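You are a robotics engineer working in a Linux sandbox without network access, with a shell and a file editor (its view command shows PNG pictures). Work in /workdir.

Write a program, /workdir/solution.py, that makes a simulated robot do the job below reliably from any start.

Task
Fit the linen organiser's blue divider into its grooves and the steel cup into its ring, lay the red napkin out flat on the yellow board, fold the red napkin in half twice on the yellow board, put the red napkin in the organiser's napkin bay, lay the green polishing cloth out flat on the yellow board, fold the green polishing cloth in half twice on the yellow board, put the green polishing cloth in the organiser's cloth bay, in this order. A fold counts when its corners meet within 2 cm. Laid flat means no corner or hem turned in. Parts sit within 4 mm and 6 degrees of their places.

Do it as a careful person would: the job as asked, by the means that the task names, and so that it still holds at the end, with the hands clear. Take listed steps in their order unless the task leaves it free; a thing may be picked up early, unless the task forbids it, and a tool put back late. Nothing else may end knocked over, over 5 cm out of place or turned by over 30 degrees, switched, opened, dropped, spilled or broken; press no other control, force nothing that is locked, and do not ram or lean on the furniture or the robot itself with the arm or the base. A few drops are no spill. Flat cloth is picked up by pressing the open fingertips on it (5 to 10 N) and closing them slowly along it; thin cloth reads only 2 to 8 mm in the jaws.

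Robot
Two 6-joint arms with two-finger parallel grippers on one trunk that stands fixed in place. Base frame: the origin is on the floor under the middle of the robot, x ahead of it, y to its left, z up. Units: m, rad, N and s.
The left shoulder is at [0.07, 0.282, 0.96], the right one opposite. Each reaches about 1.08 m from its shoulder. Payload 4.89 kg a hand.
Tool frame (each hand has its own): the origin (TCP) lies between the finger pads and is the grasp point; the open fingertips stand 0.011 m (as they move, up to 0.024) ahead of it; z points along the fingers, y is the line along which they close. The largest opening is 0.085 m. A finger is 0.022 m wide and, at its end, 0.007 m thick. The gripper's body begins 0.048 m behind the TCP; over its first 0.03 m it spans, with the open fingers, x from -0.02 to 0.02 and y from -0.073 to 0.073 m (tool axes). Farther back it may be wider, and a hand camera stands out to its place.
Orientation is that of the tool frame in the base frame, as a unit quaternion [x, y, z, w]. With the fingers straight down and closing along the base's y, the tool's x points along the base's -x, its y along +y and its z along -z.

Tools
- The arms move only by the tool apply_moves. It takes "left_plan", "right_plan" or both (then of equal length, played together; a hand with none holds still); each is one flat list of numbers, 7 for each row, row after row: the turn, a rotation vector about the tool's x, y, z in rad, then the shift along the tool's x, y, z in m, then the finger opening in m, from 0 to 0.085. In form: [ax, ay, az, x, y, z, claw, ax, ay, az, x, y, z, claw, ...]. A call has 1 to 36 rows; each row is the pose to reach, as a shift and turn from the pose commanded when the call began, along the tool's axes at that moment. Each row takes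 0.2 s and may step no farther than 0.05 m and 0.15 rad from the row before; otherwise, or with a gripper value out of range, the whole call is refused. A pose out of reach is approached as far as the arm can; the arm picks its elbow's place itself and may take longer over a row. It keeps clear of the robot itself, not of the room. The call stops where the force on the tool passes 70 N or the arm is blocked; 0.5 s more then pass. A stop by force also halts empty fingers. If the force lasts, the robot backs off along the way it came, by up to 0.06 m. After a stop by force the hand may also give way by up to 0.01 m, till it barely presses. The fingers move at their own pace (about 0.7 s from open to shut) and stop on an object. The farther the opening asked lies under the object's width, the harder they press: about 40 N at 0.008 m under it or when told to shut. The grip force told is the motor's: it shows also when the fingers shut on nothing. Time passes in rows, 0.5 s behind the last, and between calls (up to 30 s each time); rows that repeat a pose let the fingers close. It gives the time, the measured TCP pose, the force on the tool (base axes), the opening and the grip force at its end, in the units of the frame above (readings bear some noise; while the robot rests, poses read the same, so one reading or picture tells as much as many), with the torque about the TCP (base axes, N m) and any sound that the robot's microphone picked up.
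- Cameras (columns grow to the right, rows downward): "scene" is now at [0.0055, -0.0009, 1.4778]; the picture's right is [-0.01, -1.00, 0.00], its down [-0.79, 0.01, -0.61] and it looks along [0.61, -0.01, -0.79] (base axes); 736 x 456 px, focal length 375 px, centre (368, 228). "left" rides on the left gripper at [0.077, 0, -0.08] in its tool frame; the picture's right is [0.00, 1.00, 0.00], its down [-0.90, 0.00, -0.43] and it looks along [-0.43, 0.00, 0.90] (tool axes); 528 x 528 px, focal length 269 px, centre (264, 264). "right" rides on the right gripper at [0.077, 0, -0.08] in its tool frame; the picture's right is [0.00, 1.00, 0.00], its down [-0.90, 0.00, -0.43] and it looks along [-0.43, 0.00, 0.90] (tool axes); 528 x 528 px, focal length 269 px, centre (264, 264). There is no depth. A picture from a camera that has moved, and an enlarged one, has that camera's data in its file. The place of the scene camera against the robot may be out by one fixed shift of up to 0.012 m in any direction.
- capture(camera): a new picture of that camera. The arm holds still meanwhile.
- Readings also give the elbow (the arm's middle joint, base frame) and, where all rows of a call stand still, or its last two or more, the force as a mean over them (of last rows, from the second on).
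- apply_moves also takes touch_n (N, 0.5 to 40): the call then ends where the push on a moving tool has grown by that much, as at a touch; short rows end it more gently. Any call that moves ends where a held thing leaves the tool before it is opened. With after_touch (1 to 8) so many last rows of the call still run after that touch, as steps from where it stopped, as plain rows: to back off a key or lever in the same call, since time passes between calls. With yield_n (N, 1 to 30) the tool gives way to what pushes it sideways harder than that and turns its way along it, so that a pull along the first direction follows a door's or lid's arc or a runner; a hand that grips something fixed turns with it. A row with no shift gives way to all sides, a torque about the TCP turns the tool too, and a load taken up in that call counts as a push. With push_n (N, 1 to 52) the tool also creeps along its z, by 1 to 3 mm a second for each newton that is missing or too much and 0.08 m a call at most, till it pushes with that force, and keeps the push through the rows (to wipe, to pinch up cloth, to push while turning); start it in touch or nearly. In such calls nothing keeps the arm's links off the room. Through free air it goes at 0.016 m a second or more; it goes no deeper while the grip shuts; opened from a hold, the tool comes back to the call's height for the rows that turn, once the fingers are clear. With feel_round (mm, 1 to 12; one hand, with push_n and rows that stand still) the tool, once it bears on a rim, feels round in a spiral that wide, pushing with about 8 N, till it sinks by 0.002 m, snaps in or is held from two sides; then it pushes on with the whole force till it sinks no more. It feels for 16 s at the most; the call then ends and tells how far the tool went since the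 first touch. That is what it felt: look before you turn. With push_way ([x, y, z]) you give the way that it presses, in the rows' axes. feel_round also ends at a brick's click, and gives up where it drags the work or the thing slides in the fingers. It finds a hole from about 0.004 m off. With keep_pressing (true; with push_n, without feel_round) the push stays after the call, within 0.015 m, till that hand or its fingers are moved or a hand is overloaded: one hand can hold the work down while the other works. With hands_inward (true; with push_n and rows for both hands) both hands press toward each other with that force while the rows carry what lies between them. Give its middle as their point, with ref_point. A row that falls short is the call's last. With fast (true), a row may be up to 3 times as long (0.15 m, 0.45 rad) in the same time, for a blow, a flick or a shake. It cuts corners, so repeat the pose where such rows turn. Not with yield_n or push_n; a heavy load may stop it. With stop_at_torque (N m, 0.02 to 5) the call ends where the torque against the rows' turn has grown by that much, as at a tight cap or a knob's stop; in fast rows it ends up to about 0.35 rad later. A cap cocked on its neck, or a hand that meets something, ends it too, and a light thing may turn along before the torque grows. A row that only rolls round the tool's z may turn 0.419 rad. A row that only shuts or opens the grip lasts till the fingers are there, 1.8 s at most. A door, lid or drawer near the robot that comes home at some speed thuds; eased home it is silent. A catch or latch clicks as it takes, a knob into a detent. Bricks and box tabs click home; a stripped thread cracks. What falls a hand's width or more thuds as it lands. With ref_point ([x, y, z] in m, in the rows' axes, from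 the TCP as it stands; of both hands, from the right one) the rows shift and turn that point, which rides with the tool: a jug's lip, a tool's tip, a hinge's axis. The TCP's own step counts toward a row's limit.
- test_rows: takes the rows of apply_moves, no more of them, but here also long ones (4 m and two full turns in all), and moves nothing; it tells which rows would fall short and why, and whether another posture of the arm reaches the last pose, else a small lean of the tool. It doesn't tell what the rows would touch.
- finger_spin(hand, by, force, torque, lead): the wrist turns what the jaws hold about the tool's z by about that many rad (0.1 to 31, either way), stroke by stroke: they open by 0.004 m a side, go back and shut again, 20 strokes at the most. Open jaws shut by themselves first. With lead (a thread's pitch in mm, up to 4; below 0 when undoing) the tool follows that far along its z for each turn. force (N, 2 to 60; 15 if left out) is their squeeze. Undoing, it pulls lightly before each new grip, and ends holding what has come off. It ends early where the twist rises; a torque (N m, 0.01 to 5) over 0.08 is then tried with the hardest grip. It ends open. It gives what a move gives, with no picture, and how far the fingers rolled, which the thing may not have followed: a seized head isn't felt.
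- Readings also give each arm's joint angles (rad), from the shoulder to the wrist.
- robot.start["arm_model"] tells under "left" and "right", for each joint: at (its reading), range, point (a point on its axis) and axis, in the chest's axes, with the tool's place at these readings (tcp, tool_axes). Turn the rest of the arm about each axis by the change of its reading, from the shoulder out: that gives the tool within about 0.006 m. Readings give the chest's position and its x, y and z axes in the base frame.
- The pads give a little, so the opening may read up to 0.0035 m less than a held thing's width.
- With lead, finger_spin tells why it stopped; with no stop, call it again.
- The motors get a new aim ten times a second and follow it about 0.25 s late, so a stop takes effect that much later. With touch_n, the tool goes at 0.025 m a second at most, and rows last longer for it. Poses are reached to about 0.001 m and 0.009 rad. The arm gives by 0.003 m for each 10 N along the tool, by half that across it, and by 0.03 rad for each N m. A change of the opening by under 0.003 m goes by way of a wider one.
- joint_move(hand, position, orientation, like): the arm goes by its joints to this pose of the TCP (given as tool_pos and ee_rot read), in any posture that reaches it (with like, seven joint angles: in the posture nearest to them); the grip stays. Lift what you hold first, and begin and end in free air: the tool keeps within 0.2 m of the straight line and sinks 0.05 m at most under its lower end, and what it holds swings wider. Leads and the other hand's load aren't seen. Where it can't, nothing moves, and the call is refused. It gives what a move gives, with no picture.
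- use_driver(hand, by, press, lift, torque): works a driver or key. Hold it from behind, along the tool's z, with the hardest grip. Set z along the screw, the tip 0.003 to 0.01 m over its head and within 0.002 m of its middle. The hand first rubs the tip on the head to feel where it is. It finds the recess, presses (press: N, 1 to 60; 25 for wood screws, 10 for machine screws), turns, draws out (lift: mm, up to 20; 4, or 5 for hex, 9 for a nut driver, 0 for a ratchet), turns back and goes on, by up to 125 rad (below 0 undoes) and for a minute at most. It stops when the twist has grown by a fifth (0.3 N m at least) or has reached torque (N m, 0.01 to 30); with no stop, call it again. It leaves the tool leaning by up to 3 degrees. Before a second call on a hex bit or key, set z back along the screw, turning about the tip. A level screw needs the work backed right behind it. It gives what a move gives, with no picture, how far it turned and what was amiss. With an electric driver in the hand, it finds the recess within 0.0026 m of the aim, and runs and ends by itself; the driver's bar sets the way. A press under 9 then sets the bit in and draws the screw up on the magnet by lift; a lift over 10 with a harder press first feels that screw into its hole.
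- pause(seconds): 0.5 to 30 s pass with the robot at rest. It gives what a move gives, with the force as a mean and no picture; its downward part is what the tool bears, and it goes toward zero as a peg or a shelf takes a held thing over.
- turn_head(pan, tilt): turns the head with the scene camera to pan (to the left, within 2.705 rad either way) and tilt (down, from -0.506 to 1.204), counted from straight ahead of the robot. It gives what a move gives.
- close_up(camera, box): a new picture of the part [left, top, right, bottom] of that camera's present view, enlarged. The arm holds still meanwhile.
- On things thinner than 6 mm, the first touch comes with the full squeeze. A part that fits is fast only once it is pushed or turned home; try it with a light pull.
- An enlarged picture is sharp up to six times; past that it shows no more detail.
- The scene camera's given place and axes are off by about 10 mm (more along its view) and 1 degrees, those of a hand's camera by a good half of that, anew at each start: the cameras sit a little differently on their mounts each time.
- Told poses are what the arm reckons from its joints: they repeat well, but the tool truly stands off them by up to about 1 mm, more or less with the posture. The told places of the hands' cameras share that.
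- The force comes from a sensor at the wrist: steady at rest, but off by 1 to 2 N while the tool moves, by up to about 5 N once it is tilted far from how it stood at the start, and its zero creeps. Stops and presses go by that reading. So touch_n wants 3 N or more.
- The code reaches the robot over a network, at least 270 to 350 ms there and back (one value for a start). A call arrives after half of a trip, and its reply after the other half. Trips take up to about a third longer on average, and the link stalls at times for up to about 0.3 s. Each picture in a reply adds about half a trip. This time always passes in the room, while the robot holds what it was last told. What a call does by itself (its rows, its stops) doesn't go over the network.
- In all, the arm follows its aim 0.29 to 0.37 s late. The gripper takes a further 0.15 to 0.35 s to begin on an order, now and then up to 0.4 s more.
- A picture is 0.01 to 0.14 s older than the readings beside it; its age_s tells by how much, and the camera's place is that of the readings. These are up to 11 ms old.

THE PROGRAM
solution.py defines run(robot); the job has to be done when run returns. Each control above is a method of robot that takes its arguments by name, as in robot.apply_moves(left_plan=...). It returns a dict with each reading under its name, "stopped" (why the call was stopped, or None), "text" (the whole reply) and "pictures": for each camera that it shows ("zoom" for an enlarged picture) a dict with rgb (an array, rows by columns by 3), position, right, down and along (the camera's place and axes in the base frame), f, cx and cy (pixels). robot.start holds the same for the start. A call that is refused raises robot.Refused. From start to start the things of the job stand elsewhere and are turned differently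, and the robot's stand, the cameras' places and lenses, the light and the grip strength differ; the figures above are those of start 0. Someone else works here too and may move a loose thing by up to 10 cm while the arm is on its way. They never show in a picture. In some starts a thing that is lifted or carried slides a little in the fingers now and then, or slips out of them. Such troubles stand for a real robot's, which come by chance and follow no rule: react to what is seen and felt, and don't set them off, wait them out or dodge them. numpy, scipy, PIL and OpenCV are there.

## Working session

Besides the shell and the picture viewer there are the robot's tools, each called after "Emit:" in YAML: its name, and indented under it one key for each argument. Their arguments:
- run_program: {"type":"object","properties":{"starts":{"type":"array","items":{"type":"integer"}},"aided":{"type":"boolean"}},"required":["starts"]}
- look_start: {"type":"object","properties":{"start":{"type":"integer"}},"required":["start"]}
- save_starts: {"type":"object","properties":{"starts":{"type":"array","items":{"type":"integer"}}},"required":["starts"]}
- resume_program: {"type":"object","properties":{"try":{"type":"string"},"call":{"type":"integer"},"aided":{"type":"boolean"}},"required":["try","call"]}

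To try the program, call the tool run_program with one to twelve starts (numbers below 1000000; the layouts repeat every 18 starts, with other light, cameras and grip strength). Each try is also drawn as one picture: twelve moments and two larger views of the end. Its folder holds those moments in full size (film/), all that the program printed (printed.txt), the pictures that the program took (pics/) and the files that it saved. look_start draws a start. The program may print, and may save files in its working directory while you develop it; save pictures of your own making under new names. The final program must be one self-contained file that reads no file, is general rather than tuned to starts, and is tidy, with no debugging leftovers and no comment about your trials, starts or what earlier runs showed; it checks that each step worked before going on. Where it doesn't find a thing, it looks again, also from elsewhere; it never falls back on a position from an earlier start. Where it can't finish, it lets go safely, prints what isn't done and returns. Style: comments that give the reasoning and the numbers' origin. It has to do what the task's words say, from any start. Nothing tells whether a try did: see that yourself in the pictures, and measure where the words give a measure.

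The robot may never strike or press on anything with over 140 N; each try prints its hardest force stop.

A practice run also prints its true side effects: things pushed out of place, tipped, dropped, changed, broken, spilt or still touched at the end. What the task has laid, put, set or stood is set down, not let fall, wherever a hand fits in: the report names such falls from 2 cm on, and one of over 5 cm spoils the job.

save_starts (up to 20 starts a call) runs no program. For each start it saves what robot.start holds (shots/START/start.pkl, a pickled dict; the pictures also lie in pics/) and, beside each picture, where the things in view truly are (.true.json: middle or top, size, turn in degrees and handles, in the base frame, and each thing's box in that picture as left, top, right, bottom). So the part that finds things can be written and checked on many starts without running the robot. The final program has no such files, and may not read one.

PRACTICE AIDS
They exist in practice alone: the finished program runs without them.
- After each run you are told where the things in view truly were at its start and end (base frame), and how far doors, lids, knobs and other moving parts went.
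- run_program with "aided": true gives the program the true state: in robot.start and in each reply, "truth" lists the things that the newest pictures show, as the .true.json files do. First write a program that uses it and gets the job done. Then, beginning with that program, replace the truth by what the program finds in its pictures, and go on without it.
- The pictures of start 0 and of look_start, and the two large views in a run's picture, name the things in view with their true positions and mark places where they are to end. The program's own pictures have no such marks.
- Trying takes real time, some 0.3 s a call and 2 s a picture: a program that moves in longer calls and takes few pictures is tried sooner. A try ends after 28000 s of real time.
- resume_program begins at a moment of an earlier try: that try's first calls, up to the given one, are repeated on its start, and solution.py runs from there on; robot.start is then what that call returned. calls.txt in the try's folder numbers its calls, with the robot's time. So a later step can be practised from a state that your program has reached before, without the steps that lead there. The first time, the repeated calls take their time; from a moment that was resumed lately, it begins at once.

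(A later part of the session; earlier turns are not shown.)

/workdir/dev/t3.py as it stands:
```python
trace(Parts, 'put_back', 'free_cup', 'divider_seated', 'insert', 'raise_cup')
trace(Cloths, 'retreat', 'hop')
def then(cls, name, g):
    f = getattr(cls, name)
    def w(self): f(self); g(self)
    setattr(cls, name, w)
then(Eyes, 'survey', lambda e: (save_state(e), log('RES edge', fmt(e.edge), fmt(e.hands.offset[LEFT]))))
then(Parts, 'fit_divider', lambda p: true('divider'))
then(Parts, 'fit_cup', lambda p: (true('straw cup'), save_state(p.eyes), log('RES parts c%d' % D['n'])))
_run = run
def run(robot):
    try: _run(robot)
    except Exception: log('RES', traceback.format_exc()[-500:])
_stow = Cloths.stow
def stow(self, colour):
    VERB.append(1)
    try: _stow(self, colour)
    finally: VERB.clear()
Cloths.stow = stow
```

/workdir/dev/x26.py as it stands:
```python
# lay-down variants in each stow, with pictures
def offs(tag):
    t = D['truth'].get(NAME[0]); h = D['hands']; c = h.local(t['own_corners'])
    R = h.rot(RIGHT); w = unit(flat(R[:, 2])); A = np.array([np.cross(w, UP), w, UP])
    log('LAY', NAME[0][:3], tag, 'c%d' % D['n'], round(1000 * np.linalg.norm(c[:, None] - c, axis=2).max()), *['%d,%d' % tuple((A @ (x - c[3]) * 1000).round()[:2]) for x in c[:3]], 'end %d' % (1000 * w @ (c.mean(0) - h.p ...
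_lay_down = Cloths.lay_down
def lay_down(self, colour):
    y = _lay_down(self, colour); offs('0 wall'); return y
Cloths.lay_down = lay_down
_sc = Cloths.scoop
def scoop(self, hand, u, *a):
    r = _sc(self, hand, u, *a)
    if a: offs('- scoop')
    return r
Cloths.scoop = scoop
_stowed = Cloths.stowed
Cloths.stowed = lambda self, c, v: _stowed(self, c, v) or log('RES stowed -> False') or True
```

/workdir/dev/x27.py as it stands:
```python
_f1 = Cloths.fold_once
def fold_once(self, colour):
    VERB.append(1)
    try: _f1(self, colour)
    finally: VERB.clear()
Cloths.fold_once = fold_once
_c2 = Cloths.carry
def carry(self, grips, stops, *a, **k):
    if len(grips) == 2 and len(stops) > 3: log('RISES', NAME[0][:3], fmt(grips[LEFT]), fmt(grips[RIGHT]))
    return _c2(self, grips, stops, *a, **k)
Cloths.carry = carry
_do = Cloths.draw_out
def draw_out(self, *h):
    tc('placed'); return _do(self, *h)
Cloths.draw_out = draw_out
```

```bash
cd /workdir/dev; cp -r src src_ctx13; ./mk.sh dbg.py hooks.py t3.py x26.py x27.py; cat sum.py st.py; cat src/c_vision.py
```

```text
ok
# usage: sum.py run : one line of results a start, then the oddities
import sys,glob,re
for d in sorted(glob.glob(f'/workdir/runs/{int(sys.argv[1]):03d}_*')):
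    s=int(d.split('start')[1]); out=[]; odd=[]
    for l in open(d+'/log.txt',errors='ignore'):
        w=l.split()
        if re.match(r'RES (red|gre) ',l):
            out.append((('| ' if w[2]=='flat' else '')+f'{w[2]}@{w[3][1:]} '+{'flat':w[4],'f1':' '.join(w[6:8])}.get(w[2],w[4])+f' t{w[-1]}'))
        elif l.startswith('RES parts'): out.append('parts@'+w[2][1:])
        elif 'arch' in w[2:3]: out.append('A')
        elif re.search('TEXT|PRINT|put_back|retreat|-> False|Error|Unfinished|stopped',l): odd.append(re.sub(' hand out of reach, approached as far as the arm can','',l.strip())[:110])
    print(s,f'L{s%18}',' '.join(out))
    for l in odd[:3]+odd[3:][-1:]: print('      ',l)
# usage: st.py run... : corner offsets (from c0) through the stowing
import sys,glob,re,numpy as np
for r in sys.argv[1:]:
  for d in sorted(glob.glob(f'/workdir/runs/{int(r):03d}_*')):
    on=False
    for l in open(d+'/log.txt',errors='ignore'):
        w=l.split()
        if re.match(r'RES (red|gre) f2',l):
            c=np.array([x.split(',') for x in w[5:9]],int); c=c[1:]-c[0]; on=True; out=[d[-3:],w[1],'f2',w[4],' '.join('%d,%d'%(x,y) for x,y in c),"t"+w[-1]]
        elif on and re.match(r'RES (red|gre) bay',l):
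            c=np.array([x.split(',') for x in w[5:9]],int); c=c[1:]-c[0]; on=False; print(*out,'| BAY',w[4],' '.join('%d,%d'%tuple(x) for x in c),'t'+w[-1])
        elif on and len(w)>6 and w[1] in('slide','scoop'):
            c=np.array([x.split(',') for x in w[2:6]],int); out+=[w[1][:2],round(np.linalg.norm(c[:,None]-c,axis=2).max())]
# ---------------------------------------------------------------- seeing

# Hue range (degrees) and least saturation; wide enough for the cameras' colour casts.
# The blue limit leaves out the pale blue of the next table.
COLOURS = {'yellow': (40, 72, .24), 'red': (-20, 16, .42), 'green': (110, 180, .20), 'blue': (190, 235, .34)}


def disc(radius):
    return cv2.getStructuringElement(cv2.MORPH_ELLIPSE, (2 * radius + 1,) * 2)


def blobs(mask):
    """The outer contours in a mask, largest first."""
    found = cv2.findContours(mask.astype(np.uint8), cv2.RETR_EXTERNAL, cv2.CHAIN_APPROX_NONE)[0]
    return sorted((contour[:, 0] for contour in found), key=cv2.contourArea, reverse=True)


def rectangle(points):
    """Middle, angle of the long side and (long, short) sizes of the least rectangle round the points."""
    middle, size, angle = cv2.minAreaRect(np.float32(points)[:, :2] * 1000)
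    angle = np.radians(angle) + (np.pi / 2 if size[1] > size[0] else 0)
    return flat(middle) / 1000, wrap(angle, np.pi), np.sort(size)[::-1] / 1000


def edge_ways(image, grain):
    """Cosine and sine of the gradient's doubled angle, fading to 0 for slopes under `grain`.

    Doubled, because steel is lighter than its ground here and darker there.
    """
    image = cv2.GaussianBlur(image, (0, 0), .8)
    gu, gv = (cv2.Sobel(image, cv2.CV_32F, *order, scale=1 / 8) for order in ((1, 0), (0, 1)))
    power = (gu * gu + gv * gv + grain ** 2).sum(2)
    return (gu * gu - gv * gv).sum(2) / power, (2 * gu * gv).sum(2) / power


class View:
    """A picture with its camera, which `locate` sets in the board frame."""

    def __init__(self, camera, picture):
        self.camera, self.rgb, self.f = camera, picture['rgb'], picture['f']
        self.centre = np.array([picture['cx'], picture['cy']]) - .5
        self.told = np.array(picture['position']), np.column_stack([picture[k] for k in ('right', 'down', 'along')])
        self.outlines, self.edges = {}, None

    def locate(self, origin, axes, mount):
        """`mount` is how the camera truly sits against its told place: a shift and a turn."""
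        place, R = self.told
        self.place = (place + R @ mount[:3] - origin) @ axes
        self.R = axes.T @ R @ Rotation.from_rotvec(mount[3:]).as_matrix()
        return self

    def pixels(self, points):
        seen = (points - self.place) @ self.R
        return self.centre + self.f * seen[..., :2] / np.maximum(seen[..., 2:], 1e-3)

    def cast(self, pixels, z):
        """Where the pixels' rays meet the level plane at this height."""
        rays = np.c_[(pixels - self.centre) / self.f, np.ones(len(pixels))] @ self.R.T
        return self.place + rays * ((z - self.place[2]) / np.minimum(rays[:, 2:], -1e-3))

    def plan(self, image, z, middle, half, step):
        """The image as seen straight down on a level plane; columns follow u and rows follow v."""
        u, v = np.meshgrid(*(m + np.arange(-half, half + step / 2, step) for m in middle[:2]))
        where = self.pixels(np.dstack([u, v, np.full_like(u, z)])).astype(np.float32)
        return cv2.remap(np.float32(image), where[..., 0], where[..., 1], cv2.INTER_LINEAR)

    def mask(self, colour):
        low, high, least = COLOURS[colour]
        smooth = cv2.GaussianBlur(np.float32(self.rgb) / 255, (0, 0), .8)
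        hue, saturation, value = np.moveaxis(cv2.cvtColor(smooth, cv2.COLOR_RGB2HSV), -1, 0)
        return ((hue - low) % 360 < high - low) & (saturation > least) & (value > .15)

    def outline(self, colour):
        """Points where the colour falls to half its strength, to a quarter of a pixel."""
        if colour not in self.outlines:
            r, g, b = np.moveaxis(cv2.GaussianBlur(np.float32(self.rgb), (0, 0), .7), -1, 0)
            strength = {'yellow': g - b, 'red': r - g, 'green': g - r}[colour]
            inner = cv2.erode(np.float32(self.mask(colour)), disc(1))
            level = cv2.blur(strength * inner, (21, 21)) / np.maximum(cv2.blur(inner, (21, 21)), 1e-3)
            # The board and the labels are some 100 strong; dark things that the board lights are under 25.
            share = cv2.resize(np.where(level > 30, strength / np.maximum(level, 30), 0), None, fx=4, fy=4)
            edges = [(edge[::16] - 1.5) / 4 for edge in blobs(share > .5) if cv2.contourArea(edge) > 2000]
            self.outlines[colour] = self.within(np.vstack(edges + [np.zeros((0, 2))]))
        return self.outlines[colour]

    def within(self, pixels):
        return pixels[((pixels > 3) & (pixels < np.array(self.rgb.shape[1::-1]) - 4)).all(1)]

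    def outside(self, colour, z, middle, yaw, half):
        """The colour's outline on a plane, and how many pixels it lies outside a rectangle there."""
        points = self.cast(self.outline(colour), z)
        beyond = (np.abs(((points - middle) @ spin(UP, yaw))[:, :2]) - half).max(1)
        return points, beyond * self.f / np.linalg.norm(points - self.place, axis=1)

    def board_errors(self):
        """The cloths hide the board's -u edge, so that one is left out."""
        points, errors = self.outside('yellow', 0, 0, 0, BOARD)
        return np.where(points[:, 0] > -.09, errors, np.nan)

    def label_errors(self, organiser):
        middle, yaw = flat(organiser), organiser[2]
        return np.concatenate([self.outside(colour, FLOOR, middle + spin(UP, yaw) @ place, yaw, LABEL)[1]
                               for colour, place in LABELS.items()])

    def organiser_guess(self):
        """The organiser's (u, v, yaw) from a patch of the size of one of its labels, or None."""
        for colour, place in LABELS.items():
            for edge in blobs(cv2.morphologyEx(np.uint8(self.mask(colour)), cv2.MORPH_CLOSE, disc(2)))[:8]:
                middle, yaw, size = rectangle(self.cast(edge, FLOOR))
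                if np.abs(size / LABEL / 2 - 1).max() < .17 and middle[0] > BOARD[0] and abs(yaw) < .7:
                    return np.r_[(middle - spin(UP, yaw) @ place)[:2], yaw]
        return None

    def divider_errors(self, edge, middle, R):
        """How many pixels each edge point lies outside the outline of a divider in this pose."""
        signs = np.array([(a, b, c) for a in (-1, 1) for b in (-1, 1) for c in (-1, 1)])
        corners = self.pixels(middle + (signs * DIVIDER) @ R.T)
        hull = corners[cv2.convexHull(np.float32(corners), returnPoints=False)[:, 0]]
        sides = np.roll(hull, -1, 0) - hull
        normals = sides[:, ::-1] * [1, -1] / np.linalg.norm(sides, axis=1)[:, None]
        return (edge @ normals.T - (hull * normals).sum(1)).max(1)

    def divider_edge(self):
        pieces = [edge for edge in blobs(self.mask('blue')) if len(edge) > 60]
        return self.within(np.vstack(pieces + [np.zeros((0, 2))]))[::2]

    def upright_divider(self, foot):
        """The (u, v, yaw) of the divider, standing with its lower edge at this height, or None."""
        edge, best = self.divider_edge(), (0, None)

        def errors(x):
            return self.divider_errors(edge, flat(x) + UP * (foot + DIVIDER[2]), spin(UP, x[2]))
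        for piece in blobs(self.mask('blue'))[:3]:
            top = self.cast(piece, foot + 2 * DIVIDER[2])
            middle, yaw, size = rectangle(top)
            if not .09 < size[0] < .22:
                continue
            # Cast on the plane of the top edge, the side face falls toward the camera.
            away = spin(UP, yaw) @ V
            away *= np.sign(away @ (middle - self.place))
            middle = middle + away * (size[1] / 2 - DIVIDER[1])
            pose = fit(errors, [*middle[:2], yaw], [.03, .03, .2], (30, 20, 12, 8, 5, 3, 3, 3))
            best = max(best, ((np.abs(errors(pose)) < 2).sum() * 2 / len(piece), pose), key=lambda b: b[0])
        # The face that the yellow board lights may not show as blue, and then half the outline fits.
        return best[1] if best[0] > .33 else None

    def divider_ends(self, pose, foot):
        """Where the divider's top edge ends, along its length from `pose`; nan for an end out of view."""
        turn, along = spin(UP, pose[2]), np.arange(-.11, .11, .0002)
        line = flat(pose) + UP * (foot + 2 * DIVIDER[2]) + np.outer(along, turn @ U)
        where = np.float32([self.pixels(line + turn @ V * side) for side in (-.001, 0, .001)])
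        blue = cv2.remap(np.float32(self.rgb[..., 2]) - self.rgb[..., 0], where[..., 0], where[..., 1],
                         cv2.INTER_LINEAR, borderValue=np.nan).mean(0)
        ends = []
        for order in (slice(None), slice(None, None, -1)):
            strength = np.nan_to_num(blue[order])
            near = np.argmax(strength > 45)
            # Half way between the ground and the edge's own blue, 2 to 5 mm inside.
            level = (strength[near + 10:near + 25].mean() + strength[max(near - 20, 0)]) / 2 if near < 600 else np.inf
            first = np.argmax(strength > level)
            ends.append(along[order][first] if first > 10 and np.isfinite(blue[order][first - 10]) else np.nan)
        return np.array(ends)

    def cloth(self, colour, low=(-.5, -.4), high=(.17, .4), least=7000):
        """The outline of the largest piece of this cloth between two places, or None."""
        def above(mask):
            return np.uint8(self.plan(mask, .002, (0, 0), .5, .001) > .5)
        places = np.dstack(np.meshgrid(*[np.arange(-500, 501) / 1000] * 2))
        piece = above(self.mask(colour)) & ((places > low) & (places < high)).all(2)
        piece = cv2.morphologyEx(cv2.morphologyEx(piece, cv2.MORPH_OPEN, disc(1)), cv2.MORPH_CLOSE, disc(9))
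        # The green cloth has a pale border, 10 mm wide. On the board, a hem ends where the yellow begins.
        piece = cv2.dilate(piece, np.ones((21, 21) if colour == 'green' else (1, 1)))
        piece |= cv2.dilate(piece, disc(5)) & (np.abs(places) < BOARD - .003).all(2)
        piece &= ~above(np.any([self.mask(other) for other in COLOURS if other != colour], 0))
        edges = blobs(cv2.morphologyEx(piece, cv2.MORPH_OPEN, disc(1)))
        if edges and cv2.contourArea(edges[0]) > least:
            return np.c_[edges[0] / 1000 - .5, np.zeros(len(edges[0]))]
        return None

    def rim_scores(self, z, middle, half, step):
        """For each place in a square, the share of a circle of the cup's size that shows as an edge."""
        margin = int(round(CUP_RADIUS / step)) + 4
        ways = edge_ways(self.plan(np.sqrt(self.rgb / 255), z, middle, half + margin * step, step), 12 * step)
        u, v = np.meshgrid(*[np.arange(-margin, margin + 1) * step] * 2)
        ring = np.exp(-((np.hypot(u, v) - CUP_RADIUS + .0005) / .0012) ** 2)
        angle = 2 * np.arctan2(v, u)
        scores = sum(cv2.filter2D(part, -1, np.float32(ring * wave(angle) / ring.sum()))
                     for part, wave in zip(ways, (np.cos, np.sin)))
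        return scores[margin:-margin, margin:-margin]

    def side_scores(self, places, yaw):
        """For a cup that lies at each place, how well its two sides and two ends all show as edges."""
        if self.edges is None:
            self.edges = cv2.GaussianBlur(np.dstack(edge_ways(np.sqrt(np.float32(self.rgb) / 255), .012)), (0, 0), 1.2)
            # The green cloth's checks make rectangles of all sizes.
            self.edges[cv2.erode(cv2.dilate(np.uint8(self.mask('green')), disc(7)), disc(10)) > 0] = 0
        axis, side = spin(UP, yaw).T[:2]
        seen = self.place - places
        facing = np.arctan2(seen @ side, seen[:, 2])[:, None]
        grazing = np.arccos(CUP_RADIUS / np.hypot(seen @ side, seen[:, 2]))[:, None]
        run, ones = np.linspace(-.9, .9, 9)[None], np.ones((1, 9))
        scores = []
        for along, around in [(run, ones), (run, -ones), (ones, run * .8), (-ones, run * .8)]:
            angle = (facing + grazing * around)[..., None]
            line = self.pixels(places[:, None] + axis * along[..., None] * CUP_HEIGHT / 2
                               + (side * np.sin(angle) + UP * np.cos(angle)) * CUP_RADIUS).astype(np.float32)
            way = np.gradient(line[..., 0] + 1j * line[..., 1], axis=1)
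            found = cv2.remap(self.edges, line[..., 0], line[..., 1], cv2.INTER_LINEAR) @ [1, 1j]
            scores.append(-(found / (way / np.abs(way)) ** 2).real.mean(1))
        return (np.mean(scores, 0) + np.min(scores, 0)) / 2


def lying_cup(views, middle, half):
    """The best place and axis for a cup on its side in a square, and their score from 0 to 1."""
    span = np.arange(-half, half, .004)
    places = np.array([[middle[0] + u, middle[1] + v, CUP_RADIUS + TABLE / 2] for u in span for v in span])
    yaws = np.arange(0, np.pi, np.pi / 24)
    scores = np.array([np.mean([view.side_scores(places, yaw) for view in views], 0) for yaw in yaws])
    turn, index = np.unravel_index(scores.argmax(), scores.shape)
    return flat(places[index]), spin(UP, yaws[turn]) @ U, scores.max()


def cup_rim(views, z, middle, half, step=.001):
    """The best place for the cup's rim at this height in a square, and its score from 0 to 1."""
    scores = np.mean([view.rim_scores(z, middle, half, step) for view in views], 0)
    row, column = np.unravel_index(scores.argmax(), scores.shape)
    return flat(middle) + flat(np.array([column, row]) * step - half), scores.max()
```

Emit:
run_program:
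  starts: [187,199,183,191,189,176,186,180,173,178,190,195]
  aided: true

```text
start 187: the program ran to its end; ended at 883 s after 329 calls; force stops 0; side effects: none; picture: runs/084_start187/film.png
truly, at the start (base frame, m): divider middle [0.829, -0.052, 0.773], turned -42.0 degrees; straw cup middle [0.739, 0.035, 0.775], turned 137.0 degrees; red napkin middle [0.437, -0.04, 0.739], its own corners [[0.266, -0.015, 0.711], [0.409, -0.199, 0.705], [0.606, -0.074, 0.749], [0.467, 0.133, 0.741]], 100% lying open; yellow board top [0.686, -0.187, 0.744], turned -45.0 degrees; organiser's napkin bay top [0.834, -0.406, 0.745], turned -45.0 degrees; green polishing cloth middle [0.591, 0.119, 0.74], its own corners [[0.413, 0.13, 0.707], [0.561, -0.063, 0.742], [0.771, 0.095, 0.741], [0.61, 0.292, 0.717]], 100% lying open; organiser's cloth bay top [0.957, -0.283, 0.745], turned -45.0 degrees
truly, at the end (base frame, m): divider middle [0.896, -0.344, 0.772], turned -45.0 degrees; straw cup middle [0.916, -0.159, 0.78], turned 127.0 degrees; red napkin middle [0.824, -0.403, 0.749], its own corners [[0.91, -0.401, 0.747], [0.909, -0.409, 0.747], [0.904, -0.404, 0.753], [0.903, -0.397, 0.746]], 27% lying open; yellow board top [0.686, -0.187, 0.744], turned -45.0 degrees; organiser's napkin bay top [0.834, -0.406, 0.745], turned -45.0 degrees; green polishing cloth middle [0.954, -0.284, 0.75], its own corners [[0.956, -0.194, 0.746], [0.952, -0.193, 0.746], [0.941, -0.198, 0.748], [0.969, -0.21, 0.746]], 29% lying open; organiser's cloth bay top [0.957, -0.283, 0.745], turned -45.0 degrees; linen organiser middle [0.875, -0.324, 0.757], turned -45.0 degrees

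start 199: the program ran to its end; ended at 921 s after 366 calls; force stops 0; side effects: none; picture: runs/084_start199/film.png
truly, at the start (base frame, m): divider middle [0.868, 0.121, 0.773], turned -44.0 degrees; straw cup middle [0.769, 0.215, 0.775], turned 140.0 degrees; red napkin middle [0.487, 0.099, 0.738], its own corners [[0.322, 0.108, 0.701], [0.502, -0.064, 0.709], [0.659, 0.104, 0.745], [0.476, 0.273, 0.741]], 96% lying open; yellow board top [0.721, -0.01, 0.744], turned -45.0 degrees; organiser's napkin bay top [0.87, -0.229, 0.745], turned -45.0 degrees; green polishing cloth middle [0.625, 0.293, 0.74], its own corners [[0.435, 0.277, 0.734], [0.632, 0.109, 0.747], [0.806, 0.306, 0.741], [0.618, 0.464, 0.711]], 100% lying open; organiser's cloth bay top [0.993, -0.106, 0.745], turned -45.0 degrees; measure leaflet middle [0.956, 0.529, 0.873], turned 45.0 degrees; linen organiser middle [0.91, -0.147, 0.757], turned -45.0 degrees; divider rest middle [0.868, 0.121, 0.75], turned -44.0 degrees
truly, at the end (base frame, m): divider middle [0.931, -0.169, 0.772], turned -45.0 degrees; straw cup middle [0.95, 0.016, 0.78], turned -15.0 degrees; red napkin middle [0.853, -0.223, 0.75], its own corners [[0.939, -0.23, 0.746], [0.935, -0.235, 0.748], [0.936, -0.23, 0.749], [0.931, -0.223, 0.746]], 27% lying open; yellow board top [0.721, -0.01, 0.744], turned -45.0 degrees; organiser's napkin bay top [0.869, -0.229, 0.745], turned -45.0 degrees; green polishing cloth middle [0.993, -0.104, 0.75], its own corners [[0.994, -0.012, 0.747], [0.993, -0.015, 0.749], [0.981, -0.019, 0.75], [1.005, -0.024, 0.746]], 29% lying open; organiser's cloth bay top [0.992, -0.106, 0.745], turned -45.0 degrees; linen organiser middle [0.91, -0.147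, 0.757], turned -45.0 degrees

start 183: the program ran to its end; ended at 900 s after 337 calls; force stops 0; side effects: none; picture: runs/084_start183/film.png
truly, at the start (base frame, m): divider middle [0.796, 0.122, 0.773], turned -44.0 degrees; straw cup middle [0.684, 0.228, 0.775], turned 147.0 degrees; red napkin middle [0.421, 0.115, 0.74], its own corners [[0.251, 0.095, 0.709], [0.443, -0.061, 0.74], [0.592, 0.143, 0.746], [0.39, 0.287, 0.74]], 100% lying open; yellow board top [0.651, -0.01, 0.744], turned -45.0 degrees; organiser's napkin bay top [0.799, -0.229, 0.745], turned -45.0 degrees; green polishing cloth middle [0.553, 0.311, 0.738], its own corners [[0.377, 0.292, 0.707], [0.549, 0.128, 0.742], [0.733, 0.314, 0.741], [0.562, 0.476, 0.703]], 98% lying open; organiser's cloth bay top [0.922, -0.106, 0.745], turned -45.0 degrees; linen organiser middle [0.84, -0.147, 0.757], turned -45.0 degrees
truly, at the end (base frame, m): divider middle [0.861, -0.168, 0.772], turned -45.0 degrees; straw cup middle [0.88, 0.016, 0.78], turned 151.0 degrees; red napkin middle [0.787, -0.228, 0.751], its own corners [[0.873, -0.227, 0.747], [0.87, -0.23, 0.747], [0.868, -0.221, 0.752], [0.864, -0.225, 0.746]], 27% lying open; yellow board top [0.651, -0.01, 0.744], turned -45.0 degrees; organiser's napkin bay top [0.799, -0.23, 0.745], turned -45.0 degrees; green polishing cloth middle [0.927, -0.109, 0.75], its own corners [[0.934, -0.021, 0.746], [0.93, -0.021, 0.748], [0.916, -0.02, 0.751], [0.925, -0.032, 0.746]], 29% lying open; organiser's cloth bay top [0.922, -0.107, 0.745], turned -45.0 degrees; linen organiser middle [0.84, -0.148, 0.757], turned -45.0 degrees

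start 191: the program ran to its end; ended at 859 s after 334 calls; force stops 0; side effects: none; picture: runs/084_start191/film.png
truly, at the start (base frame, m): divider middle [0.793, -0.017, 0.773], turned -44.0 degrees; straw cup middle [0.706, 0.089, 0.775], turned 134.0 degrees; red napkin middle [0.441, -0.019, 0.741], its own corners [[0.259, -0.011, 0.741], [0.426, -0.196, 0.739], [0.615, -0.029, 0.745], [0.447, 0.156, 0.741]], 100% lying open; yellow board top [0.651, -0.151, 0.744], turned -45.0 degrees; organiser's napkin bay top [0.799, -0.371, 0.745], turned -45.0 degrees; green polishing cloth middle [0.555, 0.155, 0.74], its own corners [[0.375, 0.159, 0.711], [0.534, -0.028, 0.742], [0.734, 0.139, 0.741], [0.565, 0.329, 0.718]], 100% lying open; organiser's cloth bay top [0.922, -0.247, 0.745], turned -45.0 degrees; measure leaflet middle [0.885, 0.388, 0.873], turned 45.0 degrees; divider rest middle [0.793, -0.017, 0.75], turned -44.0 degrees
truly, at the end (base frame, m): divider middle [0.861, -0.309, 0.772], turned -45.0 degrees; straw cup middle [0.881, -0.124, 0.78], turned 122.0 degrees; red napkin middle [0.792, -0.37, 0.75], its own corners [[0.88, -0.365, 0.746], [0.877, -0.366, 0.747], [0.872, -0.361, 0.749], [0.868, -0.363, 0.746]], 28% lying open; yellow board top [0.651, -0.151, 0.744], turned -45.0 degrees; organiser's napkin bay top [0.799, -0.371, 0.745], turned -45.0 degrees; green polishing cloth middle [0.925, -0.241, 0.753], its own corners [[0.921, -0.149, 0.746], [0.919, -0.147, 0.748], [0.901, -0.157, 0.747], [0.946, -0.185, 0.746]], 29% lying open; organiser's cloth bay top [0.922, -0.248, 0.745], turned -45.0 degrees; linen organiser middle [0.84, -0.288, 0.757], turned -45.0 degrees

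start 189: the program ran to its end; ended at 884 s after 338 calls; force stops 0; side effects: none; picture: runs/084_start189/film.png
truly, at the start (base frame, m): divider middle [0.881, 0.128, 0.773], turned -49.0 degrees; straw cup middle [0.762, 0.244, 0.775], turned 134.0 degrees; red napkin middle [0.473, 0.136, 0.74], its own corners [[0.292, 0.144, 0.733], [0.462, -0.035, 0.721], [0.646, 0.126, 0.746], [0.481, 0.31, 0.736]], 100% lying open; yellow board top [0.721, -0.01, 0.744], turned -45.0 degrees; organiser's napkin bay top [0.87, -0.229, 0.745], turned -45.0 degrees; green polishing cloth middle [0.612, 0.293, 0.739], its own corners [[0.424, 0.276, 0.73], [0.62, 0.11, 0.745], [0.792, 0.307, 0.741], [0.611, 0.458, 0.703]], 99% lying open; organiser's cloth bay top [0.993, -0.106, 0.745], turned -45.0 degrees; linen organiser middle [0.91, -0.147, 0.757], turned -45.0 degrees
truly, at the end (base frame, m): divider middle [0.931, -0.169, 0.772], turned -45.0 degrees; straw cup middle [0.951, 0.016, 0.78], turned 138.0 degrees; red napkin middle [0.854, -0.23, 0.75], its own corners [[0.941, -0.235, 0.747], [0.935, -0.241, 0.747], [0.935, -0.228, 0.748], [0.935, -0.232, 0.746]], 28% lying open; yellow board top [0.721, -0.01, 0.744], turned -45.0 degrees; organiser's napkin bay top [0.869, -0.23, 0.745], turned -45.0 degrees; green polishing cloth middle [0.993, -0.107, 0.749], its own corners [[0.986, -0.014, 0.747], [0.986, -0.018, 0.749], [0.975, -0.025, 0.751], [0.992, -0.025, 0.746]], 29% lying open; organiser's cloth bay top [0.992, -0.107, 0.745], turned -45.0 degrees; linen organiser middle [0.91, -0.148, 0.757], turned -45.0 degrees

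start 176: the program ran to its end; ended at 872 s after 331 calls; force stops 0; side effects: none; picture: runs/084_start176/film.png
truly, at the start (base frame, m): divider middle [0.866, 0.052, 0.773], turned -47.0 degrees; straw cup middle [0.788, 0.214, 0.775], turned -17.0 degrees; red napkin middle [0.467, 0.05, 0.738], its own corners [[0.296, 0.069, 0.71], [0.47, -0.106, 0.698], [0.638, 0.038, 0.747], [0.473, 0.224, 0.74]], 98% lying open; yellow board top [0.721, -0.081, 0.744], turned -45.0 degrees; organiser's napkin bay top [0.87, -0.3, 0.745], turned -45.0 degrees; green polishing cloth middle [0.609, 0.184, 0.741], its own corners [[0.419, 0.199, 0.738], [0.585, 0.0, 0.746], [0.789, 0.166, 0.741], [0.623, 0.366, 0.741]], 100% lying open; organiser's cloth bay top [0.993, -0.177, 0.745], turned -45.0 degrees
truly, at the end (base frame, m): divider middle [0.932, -0.239, 0.772], turned -45.0 degrees; straw cup middle [0.951, -0.054, 0.78], turned -27.0 degrees; red napkin middle [0.853, -0.295, 0.75], its own corners [[0.938, -0.309, 0.746], [0.934, -0.311, 0.747], [0.935, -0.303, 0.75], [0.93, -0.303, 0.746]], 28% lying open; yellow board top [0.721, -0.081, 0.744], turned -45.0 degrees; organiser's napkin bay top [0.87, -0.3, 0.745], turned -45.0 degrees; green polishing cloth middle [0.994, -0.18, 0.751], its own corners [[0.993, -0.091, 0.746], [0.99, -0.089, 0.747], [0.982, -0.091, 0.75], [1.0, -0.105, 0.746]], 30% lying open; organiser's cloth bay top [0.993, -0.177, 0.745], turned -45.0 degrees; linen organiser middle [0.91, -0.217, 0.757], turned -45.0 degrees

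start 186: the program ran to its end; ended at 808 s after 309 calls; force stops 0; side effects: none; picture: runs/084_start186/film.png
truly, at the start (base frame, m): divider middle [0.799, 0.198, 0.773], turned -44.0 degrees; straw cup middle [0.707, 0.283, 0.775], turned 127.0 degrees; red napkin middle [0.408, 0.184, 0.739], its own corners [[0.239, 0.186, 0.706], [0.419, 0.014, 0.717], [0.58, 0.193, 0.748], [0.394, 0.358, 0.74]], 100% lying open; yellow board top [0.651, 0.061, 0.744], turned -45.0 degrees; organiser's napkin bay top [0.799, -0.158, 0.745], turned -45.0 degrees; green polishing cloth middle [0.553, 0.373, 0.739], its own corners [[0.373, 0.362, 0.711], [0.542, 0.189, 0.743], [0.733, 0.37, 0.741], [0.561, 0.546, 0.715]], 99% lying open; organiser's cloth bay top [0.922, -0.035, 0.745], turned -45.0 degrees; linen organiser middle [0.84, -0.076, 0.757], turned -45.0 degrees; measure leaflet middle [0.885, 0.6, 0.873], turned 45.0 degrees; divider rest middle [0.799, 0.198, 0.75], turned -44.0 degrees
truly, at the end (base frame, m): divider middle [0.863, -0.097, 0.772], turned -45.0 degrees; straw cup middle [0.883, 0.088, 0.78], turned 117.0 degrees; red napkin middle [0.79, -0.153, 0.749], its own corners [[0.879, -0.154, 0.747], [0.874, -0.161, 0.747], [0.871, -0.153, 0.753], [0.869, -0.149, 0.746]], 28% lying open; yellow board top [0.651, 0.061, 0.744], turned -45.0 degrees; organiser's napkin bay top [0.8, -0.158, 0.745], turned -45.0 degrees; green polishing cloth middle [0.929, -0.045, 0.751], its own corners [[0.934, 0.039, 0.746], [0.919, 0.049, 0.746], [0.909, 0.045, 0.747], [0.948, 0.02, 0.746]], 30% lying open; organiser's cloth bay top [0.923, -0.035, 0.745], turned -45.0 degrees; linen organiser middle [0.841, -0.075, 0.757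], turned -45.0 degrees

start 180: the program ran to its end; ended at 411 s after 166 calls; force stops 0; side effects: none; picture: runs/084_start180/film.png
truly, at the start (base frame, m): divider middle [0.856, 0.049, 0.773], turned -47.0 degrees; straw cup middle [0.77, 0.16, 0.775], turned 129.0 degrees; red napkin middle [0.476, 0.061, 0.739], its own corners [[0.304, 0.094, 0.717], [0.448, -0.091, 0.698], [0.644, 0.02, 0.747], [0.512, 0.231, 0.741]], 100% lying open; yellow board top [0.721, -0.081, 0.744], turned -45.0 degrees; organiser's napkin bay top [0.87, -0.3, 0.745], turned -45.0 degrees; green polishing cloth middle [0.612, 0.219, 0.739], its own corners [[0.43, 0.203, 0.715], [0.611, 0.035, 0.745], [0.792, 0.225, 0.741], [0.616, 0.388, 0.709]], 100% lying open; organiser's cloth bay top [0.993, -0.177, 0.745], turned -45.0 degrees; measure leaflet middle [0.956, 0.459, 0.873], turned 45.0 degrees
truly, at the end (base frame, m): divider middle [0.932, -0.238, 0.772], turned -45.0 degrees; straw cup middle [0.952, -0.054, 0.78], turned 117.0 degrees; red napkin middle [0.742, -0.092, 0.747], its own corners [[0.571, -0.127, 0.745], [0.684, -0.172, 0.745], [0.899, -0.096, 0.753], [0.722, 0.07, 0.745]], 82% lying open; yellow board top [0.721, -0.081, 0.744], turned -45.0 degrees; organiser's napkin bay top [0.87, -0.3, 0.745], turned -45.0 degrees; green polishing cloth middle [0.611, 0.218, 0.738], its own corners [[0.431, 0.2, 0.712], [0.609, 0.034, 0.741], [0.791, 0.223, 0.741], [0.615, 0.388, 0.71]], 99% lying open; organiser's cloth bay top [0.993, -0.177, 0.745], turned -45.0 degrees; linen organiser middle [0.911, -0.218, 0.757], turned -45.0 degrees
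Stopped: the red cloth would not lie flat on the board. Not done: lay out the red cloth, fold the red cloth, fold again the red cloth, put away the red cloth, lay out the green cloth, fold the green cloth, fold again the green cloth, put away the green cloth.

start 173: the program ran to its end; ended at 866 s after 334 calls; force stops 0; side effects: none; picture: runs/084_start173/film.png
truly, at the start (base frame, m): divider middle [0.793, -0.017, 0.773], turned -44.0 degrees; straw cup middle [0.706, 0.089, 0.775], turned 134.0 degrees; red napkin middle [0.441, -0.019, 0.741], its own corners [[0.259, -0.011, 0.741], [0.426, -0.196, 0.739], [0.615, -0.029, 0.745], [0.447, 0.156, 0.741]], 100% lying open; yellow board top [0.651, -0.151, 0.744], turned -45.0 degrees; organiser's napkin bay top [0.799, -0.371, 0.745], turned -45.0 degrees; green polishing cloth middle [0.555, 0.155, 0.74], its own corners [[0.375, 0.159, 0.711], [0.534, -0.028, 0.742], [0.734, 0.139, 0.741], [0.565, 0.329, 0.718]], 100% lying open; organiser's cloth bay top [0.922, -0.247, 0.745], turned -45.0 degrees; linen organiser middle [0.84, -0.288, 0.757], turned -45.0 degrees; divider rest middle [0.793, -0.017, 0.75], turned -44.0 degrees
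truly, at the end (base frame, m): divider middle [0.862, -0.308, 0.772], turned -45.0 degrees; straw cup middle [0.883, -0.124, 0.78], turned 120.0 degrees; red napkin middle [0.788, -0.363, 0.75], its own corners [[0.874, -0.366, 0.747], [0.871, -0.371, 0.748], [0.871, -0.363, 0.749], [0.866, -0.363, 0.746]], 28% lying open; yellow board top [0.651, -0.151, 0.744], turned -45.0 degrees; organiser's napkin bay top [0.801, -0.371, 0.745], turned -45.0 degrees; green polishing cloth middle [0.925, -0.251, 0.751], its own corners [[0.926, -0.163, 0.746], [0.919, -0.161, 0.746], [0.912, -0.164, 0.748], [0.936, -0.177, 0.746]], 27% lying open; organiser's cloth bay top [0.924, -0.248, 0.745], turned -45.0 degrees; linen organiser middle [0.842, -0.288, 0.757], turned -45.0 degrees

start 178: the program ran to its end; ended at 884 s after 347 calls; force stops 0; side effects: none; picture: runs/084_start178/film.png
truly, at the start (base frame, m): divider middle [0.761, 0.025, 0.773], turned -43.0 degrees; straw cup middle [0.657, 0.113, 0.775], turned 131.0 degrees; red napkin middle [0.361, 0.035, 0.739], its own corners [[0.179, 0.032, 0.733], [0.358, -0.141, 0.731], [0.534, 0.035, 0.741], [0.358, 0.208, 0.73]], 100% lying open; yellow board top [0.615, -0.116, 0.744], turned -45.0 degrees; organiser's napkin bay top [0.764, -0.335, 0.745], turned -45.0 degrees; green polishing cloth middle [0.511, 0.171, 0.741], its own corners [[0.32, 0.162, 0.739], [0.511, -0.013, 0.747], [0.692, 0.177, 0.741], [0.503, 0.351, 0.73]], 100% lying open; organiser's cloth bay top [0.887, -0.212, 0.745], turned -45.0 degrees; linen organiser middle [0.804, -0.253, 0.757], turned -45.0 degrees; divider rest middle [0.761, 0.025, 0.75], turned -43.0 degrees; valve spring middle [0.898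, 0.064, 0.763], turned 135.0 degrees; measure leaflet middle [0.849, 0.423, 0.873], turned 45.0 degrees; plunger middle [0.955, 0.12, 0.777], turned 135.0 degrees
truly, at the end (base frame, m): divider middle [0.826, -0.275, 0.772], turned -45.0 degrees; straw cup middle [0.844, -0.089, 0.78], turned -93.0 degrees; red napkin middle [0.753, -0.33, 0.749], its own corners [[0.842, -0.329, 0.747], [0.837, -0.339, 0.748], [0.832, -0.333, 0.751], [0.832, -0.325, 0.746]], 29% lying open; yellow board top [0.615, -0.116, 0.744], turned -45.0 degrees; organiser's napkin bay top [0.764, -0.335, 0.745], turned -45.0 degrees; green polishing cloth middle [0.889, -0.218, 0.75], its own corners [[0.895, -0.131, 0.746], [0.89, -0.125, 0.748], [0.885, -0.13, 0.75], [0.902, -0.144, 0.746]], 28% lying open; organiser's cloth bay top [0.887, -0.212, 0.745], turned -45.0 degrees; linen organiser middle [0.804, -0.253, 0.757], turned -45.0 degrees

start 190: the program ran to its end; ended at 896 s after 338 calls; force stops 0; side effects: none; picture: runs/084_start190/film.png
truly, at the start (base frame, m): divider middle [0.873, 0.197, 0.773], turned -35.0 degrees; straw cup middle [0.781, 0.291, 0.775], turned 131.0 degrees; red napkin middle [0.486, 0.181, 0.74], its own corners [[0.324, 0.174, 0.699], [0.504, 0.006, 0.732], [0.657, 0.204, 0.747], [0.459, 0.354, 0.74]], 100% lying open; yellow board top [0.721, 0.061, 0.744], turned -45.0 degrees; organiser's napkin bay top [0.87, -0.158, 0.745], turned -45.0 degrees; green polishing cloth middle [0.616, 0.353, 0.74], its own corners [[0.426, 0.345, 0.734], [0.615, 0.169, 0.746], [0.797, 0.359, 0.741], [0.61, 0.532, 0.724]], 100% lying open; organiser's cloth bay top [0.993, -0.035, 0.745], turned -45.0 degrees; linen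 organiser middle [0.91, -0.076, 0.757], turned -45.0 degrees; divider rest middle [0.873, 0.197, 0.75], turned -35.0 degrees
truly, at the end (base frame, m): divider middle [0.932, -0.098, 0.772], turned -45.0 degrees; straw cup middle [0.953, 0.087, 0.78], turned 134.0 degrees; red napkin middle [0.859, -0.154, 0.75], its own corners [[0.945, -0.153, 0.747], [0.942, -0.159, 0.748], [0.941, -0.149, 0.752], [0.937, -0.148, 0.746]], 28% lying open; yellow board top [0.721, 0.061, 0.744], turned -45.0 degrees; organiser's napkin bay top [0.87, -0.159, 0.745], turned -45.0 degrees; green polishing cloth middle [0.99, -0.031, 0.75], its own corners [[0.98, 0.059, 0.746], [0.989, 0.057, 0.747], [0.977, 0.051, 0.75], [0.989, 0.047, 0.746]], 28% lying open; organiser's cloth bay top [0.993, -0.036, 0.745], turned -45.0 degrees; linen organiser middle [0.911, -0.076, 0.757], turned -45.0 degrees

start 195: the program ran to its end; ended at 856 s after 336 calls; force stops 0; side effects: none; picture: runs/084_start195/film.png
truly, at the start (base frame, m): divider middle [0.795, 0.131, 0.773], turned -45.0 degrees; straw cup middle [0.694, 0.227, 0.775], turned 135.0 degrees; red napkin middle [0.384, 0.131, 0.737], its own corners [[0.214, 0.138, 0.705], [0.395, -0.032, 0.708], [0.556, 0.133, 0.741], [0.382, 0.298, 0.719]], 96% lying open; yellow board top [0.651, -0.01, 0.744], turned -45.0 degrees; organiser's napkin bay top [0.799, -0.229, 0.745], turned -45.0 degrees; green polishing cloth middle [0.533, 0.282, 0.739], its own corners [[0.35, 0.28, 0.715], [0.519, 0.098, 0.742], [0.713, 0.275, 0.741], [0.541, 0.46, 0.722]], 100% lying open; organiser's cloth bay top [0.922, -0.106, 0.745], turned -45.0 degrees; linen organiser middle [0.84, -0.147, 0.757],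 turned -45.0 degrees; divider rest middle [0.795, 0.131, 0.75], turned -45.0 degrees
truly, at the end (base frame, m): divider middle [0.861, -0.168, 0.772], turned -45.0 degrees; straw cup middle [0.88, 0.018, 0.78], turned 144.0 degrees; red napkin middle [0.786, -0.224, 0.75], its own corners [[0.871, -0.226, 0.746], [0.868, -0.232, 0.748], [0.868, -0.226, 0.749], [0.866, -0.222, 0.746]], 28% lying open; yellow board top [0.651, -0.01, 0.744], turned -45.0 degrees; organiser's napkin bay top [0.799, -0.229, 0.745], turned -45.0 degrees; green polishing cloth middle [0.926, -0.11, 0.75], its own corners [[0.923, -0.022, 0.746], [0.923, -0.021, 0.747], [0.915, -0.022, 0.749], [0.934, -0.037, 0.746]], 28% lying open; organiser's cloth bay top [0.922, -0.106, 0.745], turned -45.0 degrees; linen organiser middle [0.84, -0.147, 0.757], turned -45.0 degrees
```

```bash
cd /workdir/dev; python3 sum.py 84; python3 st.py 84; cat f1.py f2b.py pk.py nv.py
```

```text
173 L11 parts@127 | flat@157 248 t3 f1@184 1,-4 -1,2 t15 f2@203 10 t36 bay@233 10 t29 | flat@258 255 t8 f1@285 1,-6 -4,-1 t15 f2@304 14 t26 bay@333 27 t32
176 L14 parts@127 | flat@160 245 t6 f1@187 3,-6 0,4 t16 f2@206 10 t42 bay@230 10 t28 | flat@255 254 t7 f1@282 5,-9 -1,3 t19 f2@301 15 t27 bay@330 23 t30
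178 L16 parts@139 | flat@176 249 t4 f1@203 1,-4 -1,-1 t15 f2@222 10 t26 bay@246 15 t22 | flat@270 256 t5 f1@298 -1,-6 -2,-5 t15 f2@317 14 t27 bay@346 23 t25
       c83 TEXT stopped in row 13 (left hand): the held thing left the tool; the commanded pose is now the measured o
       c235 TEXT right: row 19 (row 19: the arm would meet the robot's body; short by 0.014 m and 0.0 rad)
       c237 TEXT right: row 8 (row 8: the arm would meet the robot's body; short by 0.003 m and 0.0 rad)
       c338 TEXT right: row 8 (row 8: the arm would meet the robot's body; short by 0.005 m and 0.0 rad)
180 L0 parts@126 | flat@165 122 t26
       PRINT Stopped: the red cloth would not lie flat on the board. Not done: lay out the red cloth, fold the red cl
183 L3 parts@127 | flat@160 245 t6 f1@187 1,-6 1,1 t15 f2@206 8 t44 bay@236 10 t37 | flat@261 256 t7 f1@288 3,-6 1,6 t16 f2@307 11 t37 bay@336 19 t31
186 L6 parts@105 | flat@138 249 t7 f1@165 0,-1 -3,1 t15 f2@184 9 t26 bay@208 13 t23 | flat@233 252 t6 f1@260 5,-12 -1,3 t19 f2@279 19 t23 bay@308 46 t25
187 L7 parts@125 | flat@158 248 t5 f1@185 1,-4 1,1 t15 f2@204 9 t25 bay@228 13 t25 | flat@253 256 t8 f1@280 6,-13 1,5 t19 f2@299 22 t26 bay@328 31 t24
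       c38 TEXT left: row 12 (row 12: joint 3 at its end (1 is at the shoulder); short by 0.011 m and 0.0 rad)
       c86 TEXT left: row 3 (row 3: joint 3 at its end (1 is at the shoulder); short by 0.01 m and 0.0 rad)
189 L9 parts@129 | flat@162 247 t5 f1@189 1,-4 2,2 t15 f2@208 10 t44 bay@232 13 t26 | flat@262 257 t4 f1@289 3,-8 2,1 t18 f2@308 17 t24 bay@337 18 t26
190 L10 parts@128 | flat@161 248 t6 f1@188 0,-3 -1,2 t15 f2@207 8 t34 bay@237 12 t29 | flat@262 255 t6 f1@289 4,-11 -1,2 t19 f2@308 18 t28 bay@337 15 t24
191 L11 parts@126 | flat@152 249 t3 f1@179 3,-6 1,0 t15 f2@198 6 t25 bay@222 12 t29 | flat@252 257 t3 f1@279 -1,-4 -6,-7 t16 f2@298 18 t26 bay@333 53 t35
195 L15 parts@132 | flat@165 248 t5 f1@192 1,-5 -1,4 t15 f2@211 10 t33 bay@235 10 t30 | flat@260 255 t5 f1@287 3,-7 -1,3 t17 f2@306 12 t28 bay@335 24 t28
199 L1 parts@163 | flat@189 249 t3 f1@216 1,-2 -1,3 t15 f2@235 11 t34 bay@259 13 t30 | flat@290 252 t10 f1@317 3,-8 -2,2 t18 f2@336 16 t24 bay@365 25 t24
       c103 TEXT stopped in row 12 (left hand): the held thing left the tool; the commanded pose is now the measured 
173 red f2 10 8,6 5,6 3,1 t36 sl 10 sl 11 sc 10 | BAY 10 1,-5 -5,0 -8,-3 t29
173 gre f2 14 -4,0 -5,-2 8,-1 t26 sl 14 sl 13 sc 16 | BAY 27 -7,-3 -10,-10 17,-3 t32
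176 red f2 10 10,3 5,0 6,1 t42 sl 10 sc 9 | BAY 10 -1,-4 -6,2 -9,-2 t28
176 gre f2 15 -1,4 -4,-2 10,2 t27 sl 16 sl 15 sc 18 | BAY 23 -3,0 -8,-7 15,-5 t30
178 red f2 10 10,5 9,0 5,-1 t26 sl 11 sc 11 | BAY 15 3,-10 -5,-10 -10,-4 t22
178 gre f2 14 -6,0 -2,-2 7,-2 t27 sl 14 sl 15 sc 15 | BAY 23 -7,1 -7,-6 14,-4 t25
183 red f2 8 7,3 4,0 5,1 t44 sl 7 sl 7 sc 9 | BAY 10 0,-4 -8,1 -8,-5 t37
183 gre f2 11 2,-1 -4,-4 6,1 t37 sl 13 sl 12 sc 15 | BAY 19 -3,-3 -14,-12 1,-14 t31
186 red f2 9 10,2 7,-1 3,-5 t26 sl 8 sc 10 | BAY 13 1,-8 -6,-5 -11,-3 t23
186 gre f2 19 -1,5 -5,0 14,3 t23 sl 18 sl 17 sc 21 | BAY 46 -18,-3 -22,-13 23,-3 t25
187 red f2 9 6,6 4,0 5,-1 t25 sl 9 sc 11 | BAY 13 5,-7 -2,-7 -8,-2 t25
187 gre f2 22 1,3 -6,-9 13,3 t26 sl 21 sl 23 sc 25 | BAY 31 -4,-2 -8,-13 20,-2 t24
189 red f2 10 9,0 7,-3 4,0 t44 sl 10 sc 10 | BAY 13 0,-8 -9,1 -6,-2 t26
189 gre f2 17 -1,-6 -3,-13 8,0 t24 sl 18 sl 17 sc 18 | BAY 18 3,-2 0,-15 12,-3 t26
190 red f2 8 7,3 3,1 2,-1 t34 sl 9 sl 7 sc 9 | BAY 12 2,-6 -5,0 -9,-2 t29
190 gre f2 18 -2,-2 -2,-8 12,2 t28 sl 17 sl 19 sc 20 | BAY 15 8,5 4,-8 15,-2 t24
191 red f2 6 4,1 3,-4 6,0 t25 sl 6 sc 9 | BAY 12 -1,-3 -9,-3 -10,-7 t29
191 gre f2 18 -8,7 -1,5 6,-3 t26 sl 17 sl 17 sl 17 sc 19 | BAY 53 -3,0 -8,-20 43,-8 t35
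195 red f2 10 8,6 5,5 4,0 t33 sl 10 sc 10 | BAY 10 2,-6 -3,-2 -7,0 t30
195 gre f2 12 0,6 -4,2 8,0 t28 sl 11 sl 12 sc 16 | BAY 24 -1,1 -6,-6 18,-3 t28
199 red f2 11 10,4 6,4 4,0 t34 sl 10 sc 10 | BAY 13 1,-6 -2,-2 -11,0 t30
199 gre f2 16 -1,-4 -4,-8 9,1 t24 sl 17 sl 17 sc 20 | BAY 25 1,-2 -5,-14 16,0 t24
import sys,glob,re,numpy as np
for r in sys.argv[2:]:
  for d in sorted(glob.glob(f'/workdir/runs/{int(r):03d}_*')):
    on=False
    for l in open(d+'/log.txt',errors='ignore'):
        w=l.split()
        C=lambda: np.array([x.split(',') for x in w[2:6]],int)
        if len(w)>6 and w[1]=='slide' and not on: last=C()
        if re.match(r'RES %s flat'%sys.argv[1],l): on=True; car=[]; L=np.linalg.norm((last[[3,2]]-last[:2])[:,:2],axis=1).round()
        elif on and w[0]=='RISES': car=[]; ri=[float(x.strip('[]').split(',')[2]) for x in w[2:4]]
        elif on and len(w)>6 and w[1]=='carry': car.append(C())
        elif on and len(w)>6 and w[1]=='placed': pl=C()
        elif on and len(w)>6 and w[1]=='draw_out': do=C()
        elif on and re.match(r'RES %s f1'%sys.argv[1],l):
            on=False; a=car[1]
            print(r,d[-3:],'L',L,'rise',ri,'apex z',a[:2,2],'z-L/2',a[:2,2]-L/2,'span',a[:2,1]-a[[3,2],1],'du',a[:2,0]-a[[3,2],0],'drag',(pl-a)[[3,2],1],'placed',pl[:2,1]-pl[[3,2],1],'END',*w[6:8])
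import sys,glob,re,numpy as np
rows=[]
for r in sys.argv[2:]:
  for d in sorted(glob.glob(f'/workdir/runs/{int(r):03d}_*')):
    on=False
    for l in open(d+'/log.txt',errors='ignore'):
        w=l.split()
        if re.match(r'RES %s f1'%sys.argv[1],l): on=True; sc=None; f1=' '.join(w[6:8])
        elif on and len(w)>6 and w[1]=='slide': sl=np.array([x.split(',') for x in w[2:6]],int)
        elif on and len(w)>6 and w[1]=='scoop': sc=np.array([x.split(',') for x in w[2:6]],int); gap=w[-1]
        elif on and len(w)>6 and w[1]=='draw_out': do=np.array([x.split(',') for x in w[2:6]],int)
        elif on and w[0]=='seen' and sc is None: seen=np.array([x.split(',') for x in w[1:5]],int)
        elif on and re.match(r'RES %s f2'%sys.argv[1],l):
            on=False
            if sc is not None:
                g=min(seen[0,0]+65,-58)
                rows.append((seen[1,0]-g,'%s %s f1 %-12s open %d spine %d far-spine %d hem %d %d gap %s | c2-c1 %s c1-c0 %s c3-c0 %s sp %s top %s'%(r,d[-3:],f1,g-sl[[1,2],0].mean(),seen[1,0]-g,seen[2,0]-g,sl[1,1],sl[2,1],gap,do[2]-do[1],do[1]-do[0],do[3]-do[0],w[4],w[-1])))
for _,s in sorted(rows): print(s)
# usage: pk.py run... : plan views of the packets after f2 / in the bay
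import sys,re; sys.path.insert(0,'/workdir/dev')
from nv import *
S=[]
for r in sys.argv[3:]:
  for d in sorted(glob.glob(f'/workdir/runs/{int(r):03d}_*')):
    for l in open(d+'/log.txt',errors='ignore'):
        m=re.match(r'RES (%s) (%s) c(\d+)'%(sys.argv[1],sys.argv[2]),l)
        if m: S.append((m[1],near(f"{r}:{d.split('start')[1]}:{m[3]}")))
ims=[]
for col,s in S:
    v=load(s); t=v.T['red napkin' if col=='red' else 'green polishing cloth']; H=.105 if 'f1' not in sys.argv[2] and 'flat' not in sys.argv[2] else .16; st=H/150
    m=v.loc(t['centre']); im=v.plan(v.rgb,.008,m,H,st)[::-1].astype(np.uint8).copy()
    for i,c in enumerate(v.loc(t['own_corners'])):
        q=v.cast(v.pixels(c[None]),.008)[0]; cv2.putText(im,str(i),(int((q[0]-m[0]+H)/st)-3,int((H-q[1]+m[1])/st)+3),0,.35,(0,0,255),1)
    ims.append(im)
show(ims,[s for _,s in S],min(6,len(S)),260)
# usage: nv.py cols size run:start:call...  shows the first saved view at or after each call
import sys; sys.path.insert(0,'/workdir/dev')
from pv import *
def near(s):
    r,n,c=s.split(':'); k=[int(f[-7:-4]) for f in sorted(glob.glob(f'/workdir/runs/{int(r):03d}_start{n}/v*.pkl'))]; return f'{r}:{n}:{next((x for x in k if x>=int(c)),k[-1])}'
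if __name__=='__main__':
    S=[near(s) for s in sys.argv[3:]]; show([load(s).rgb for s in S],S,int(sys.argv[1]),int(sys.argv[2]))
```

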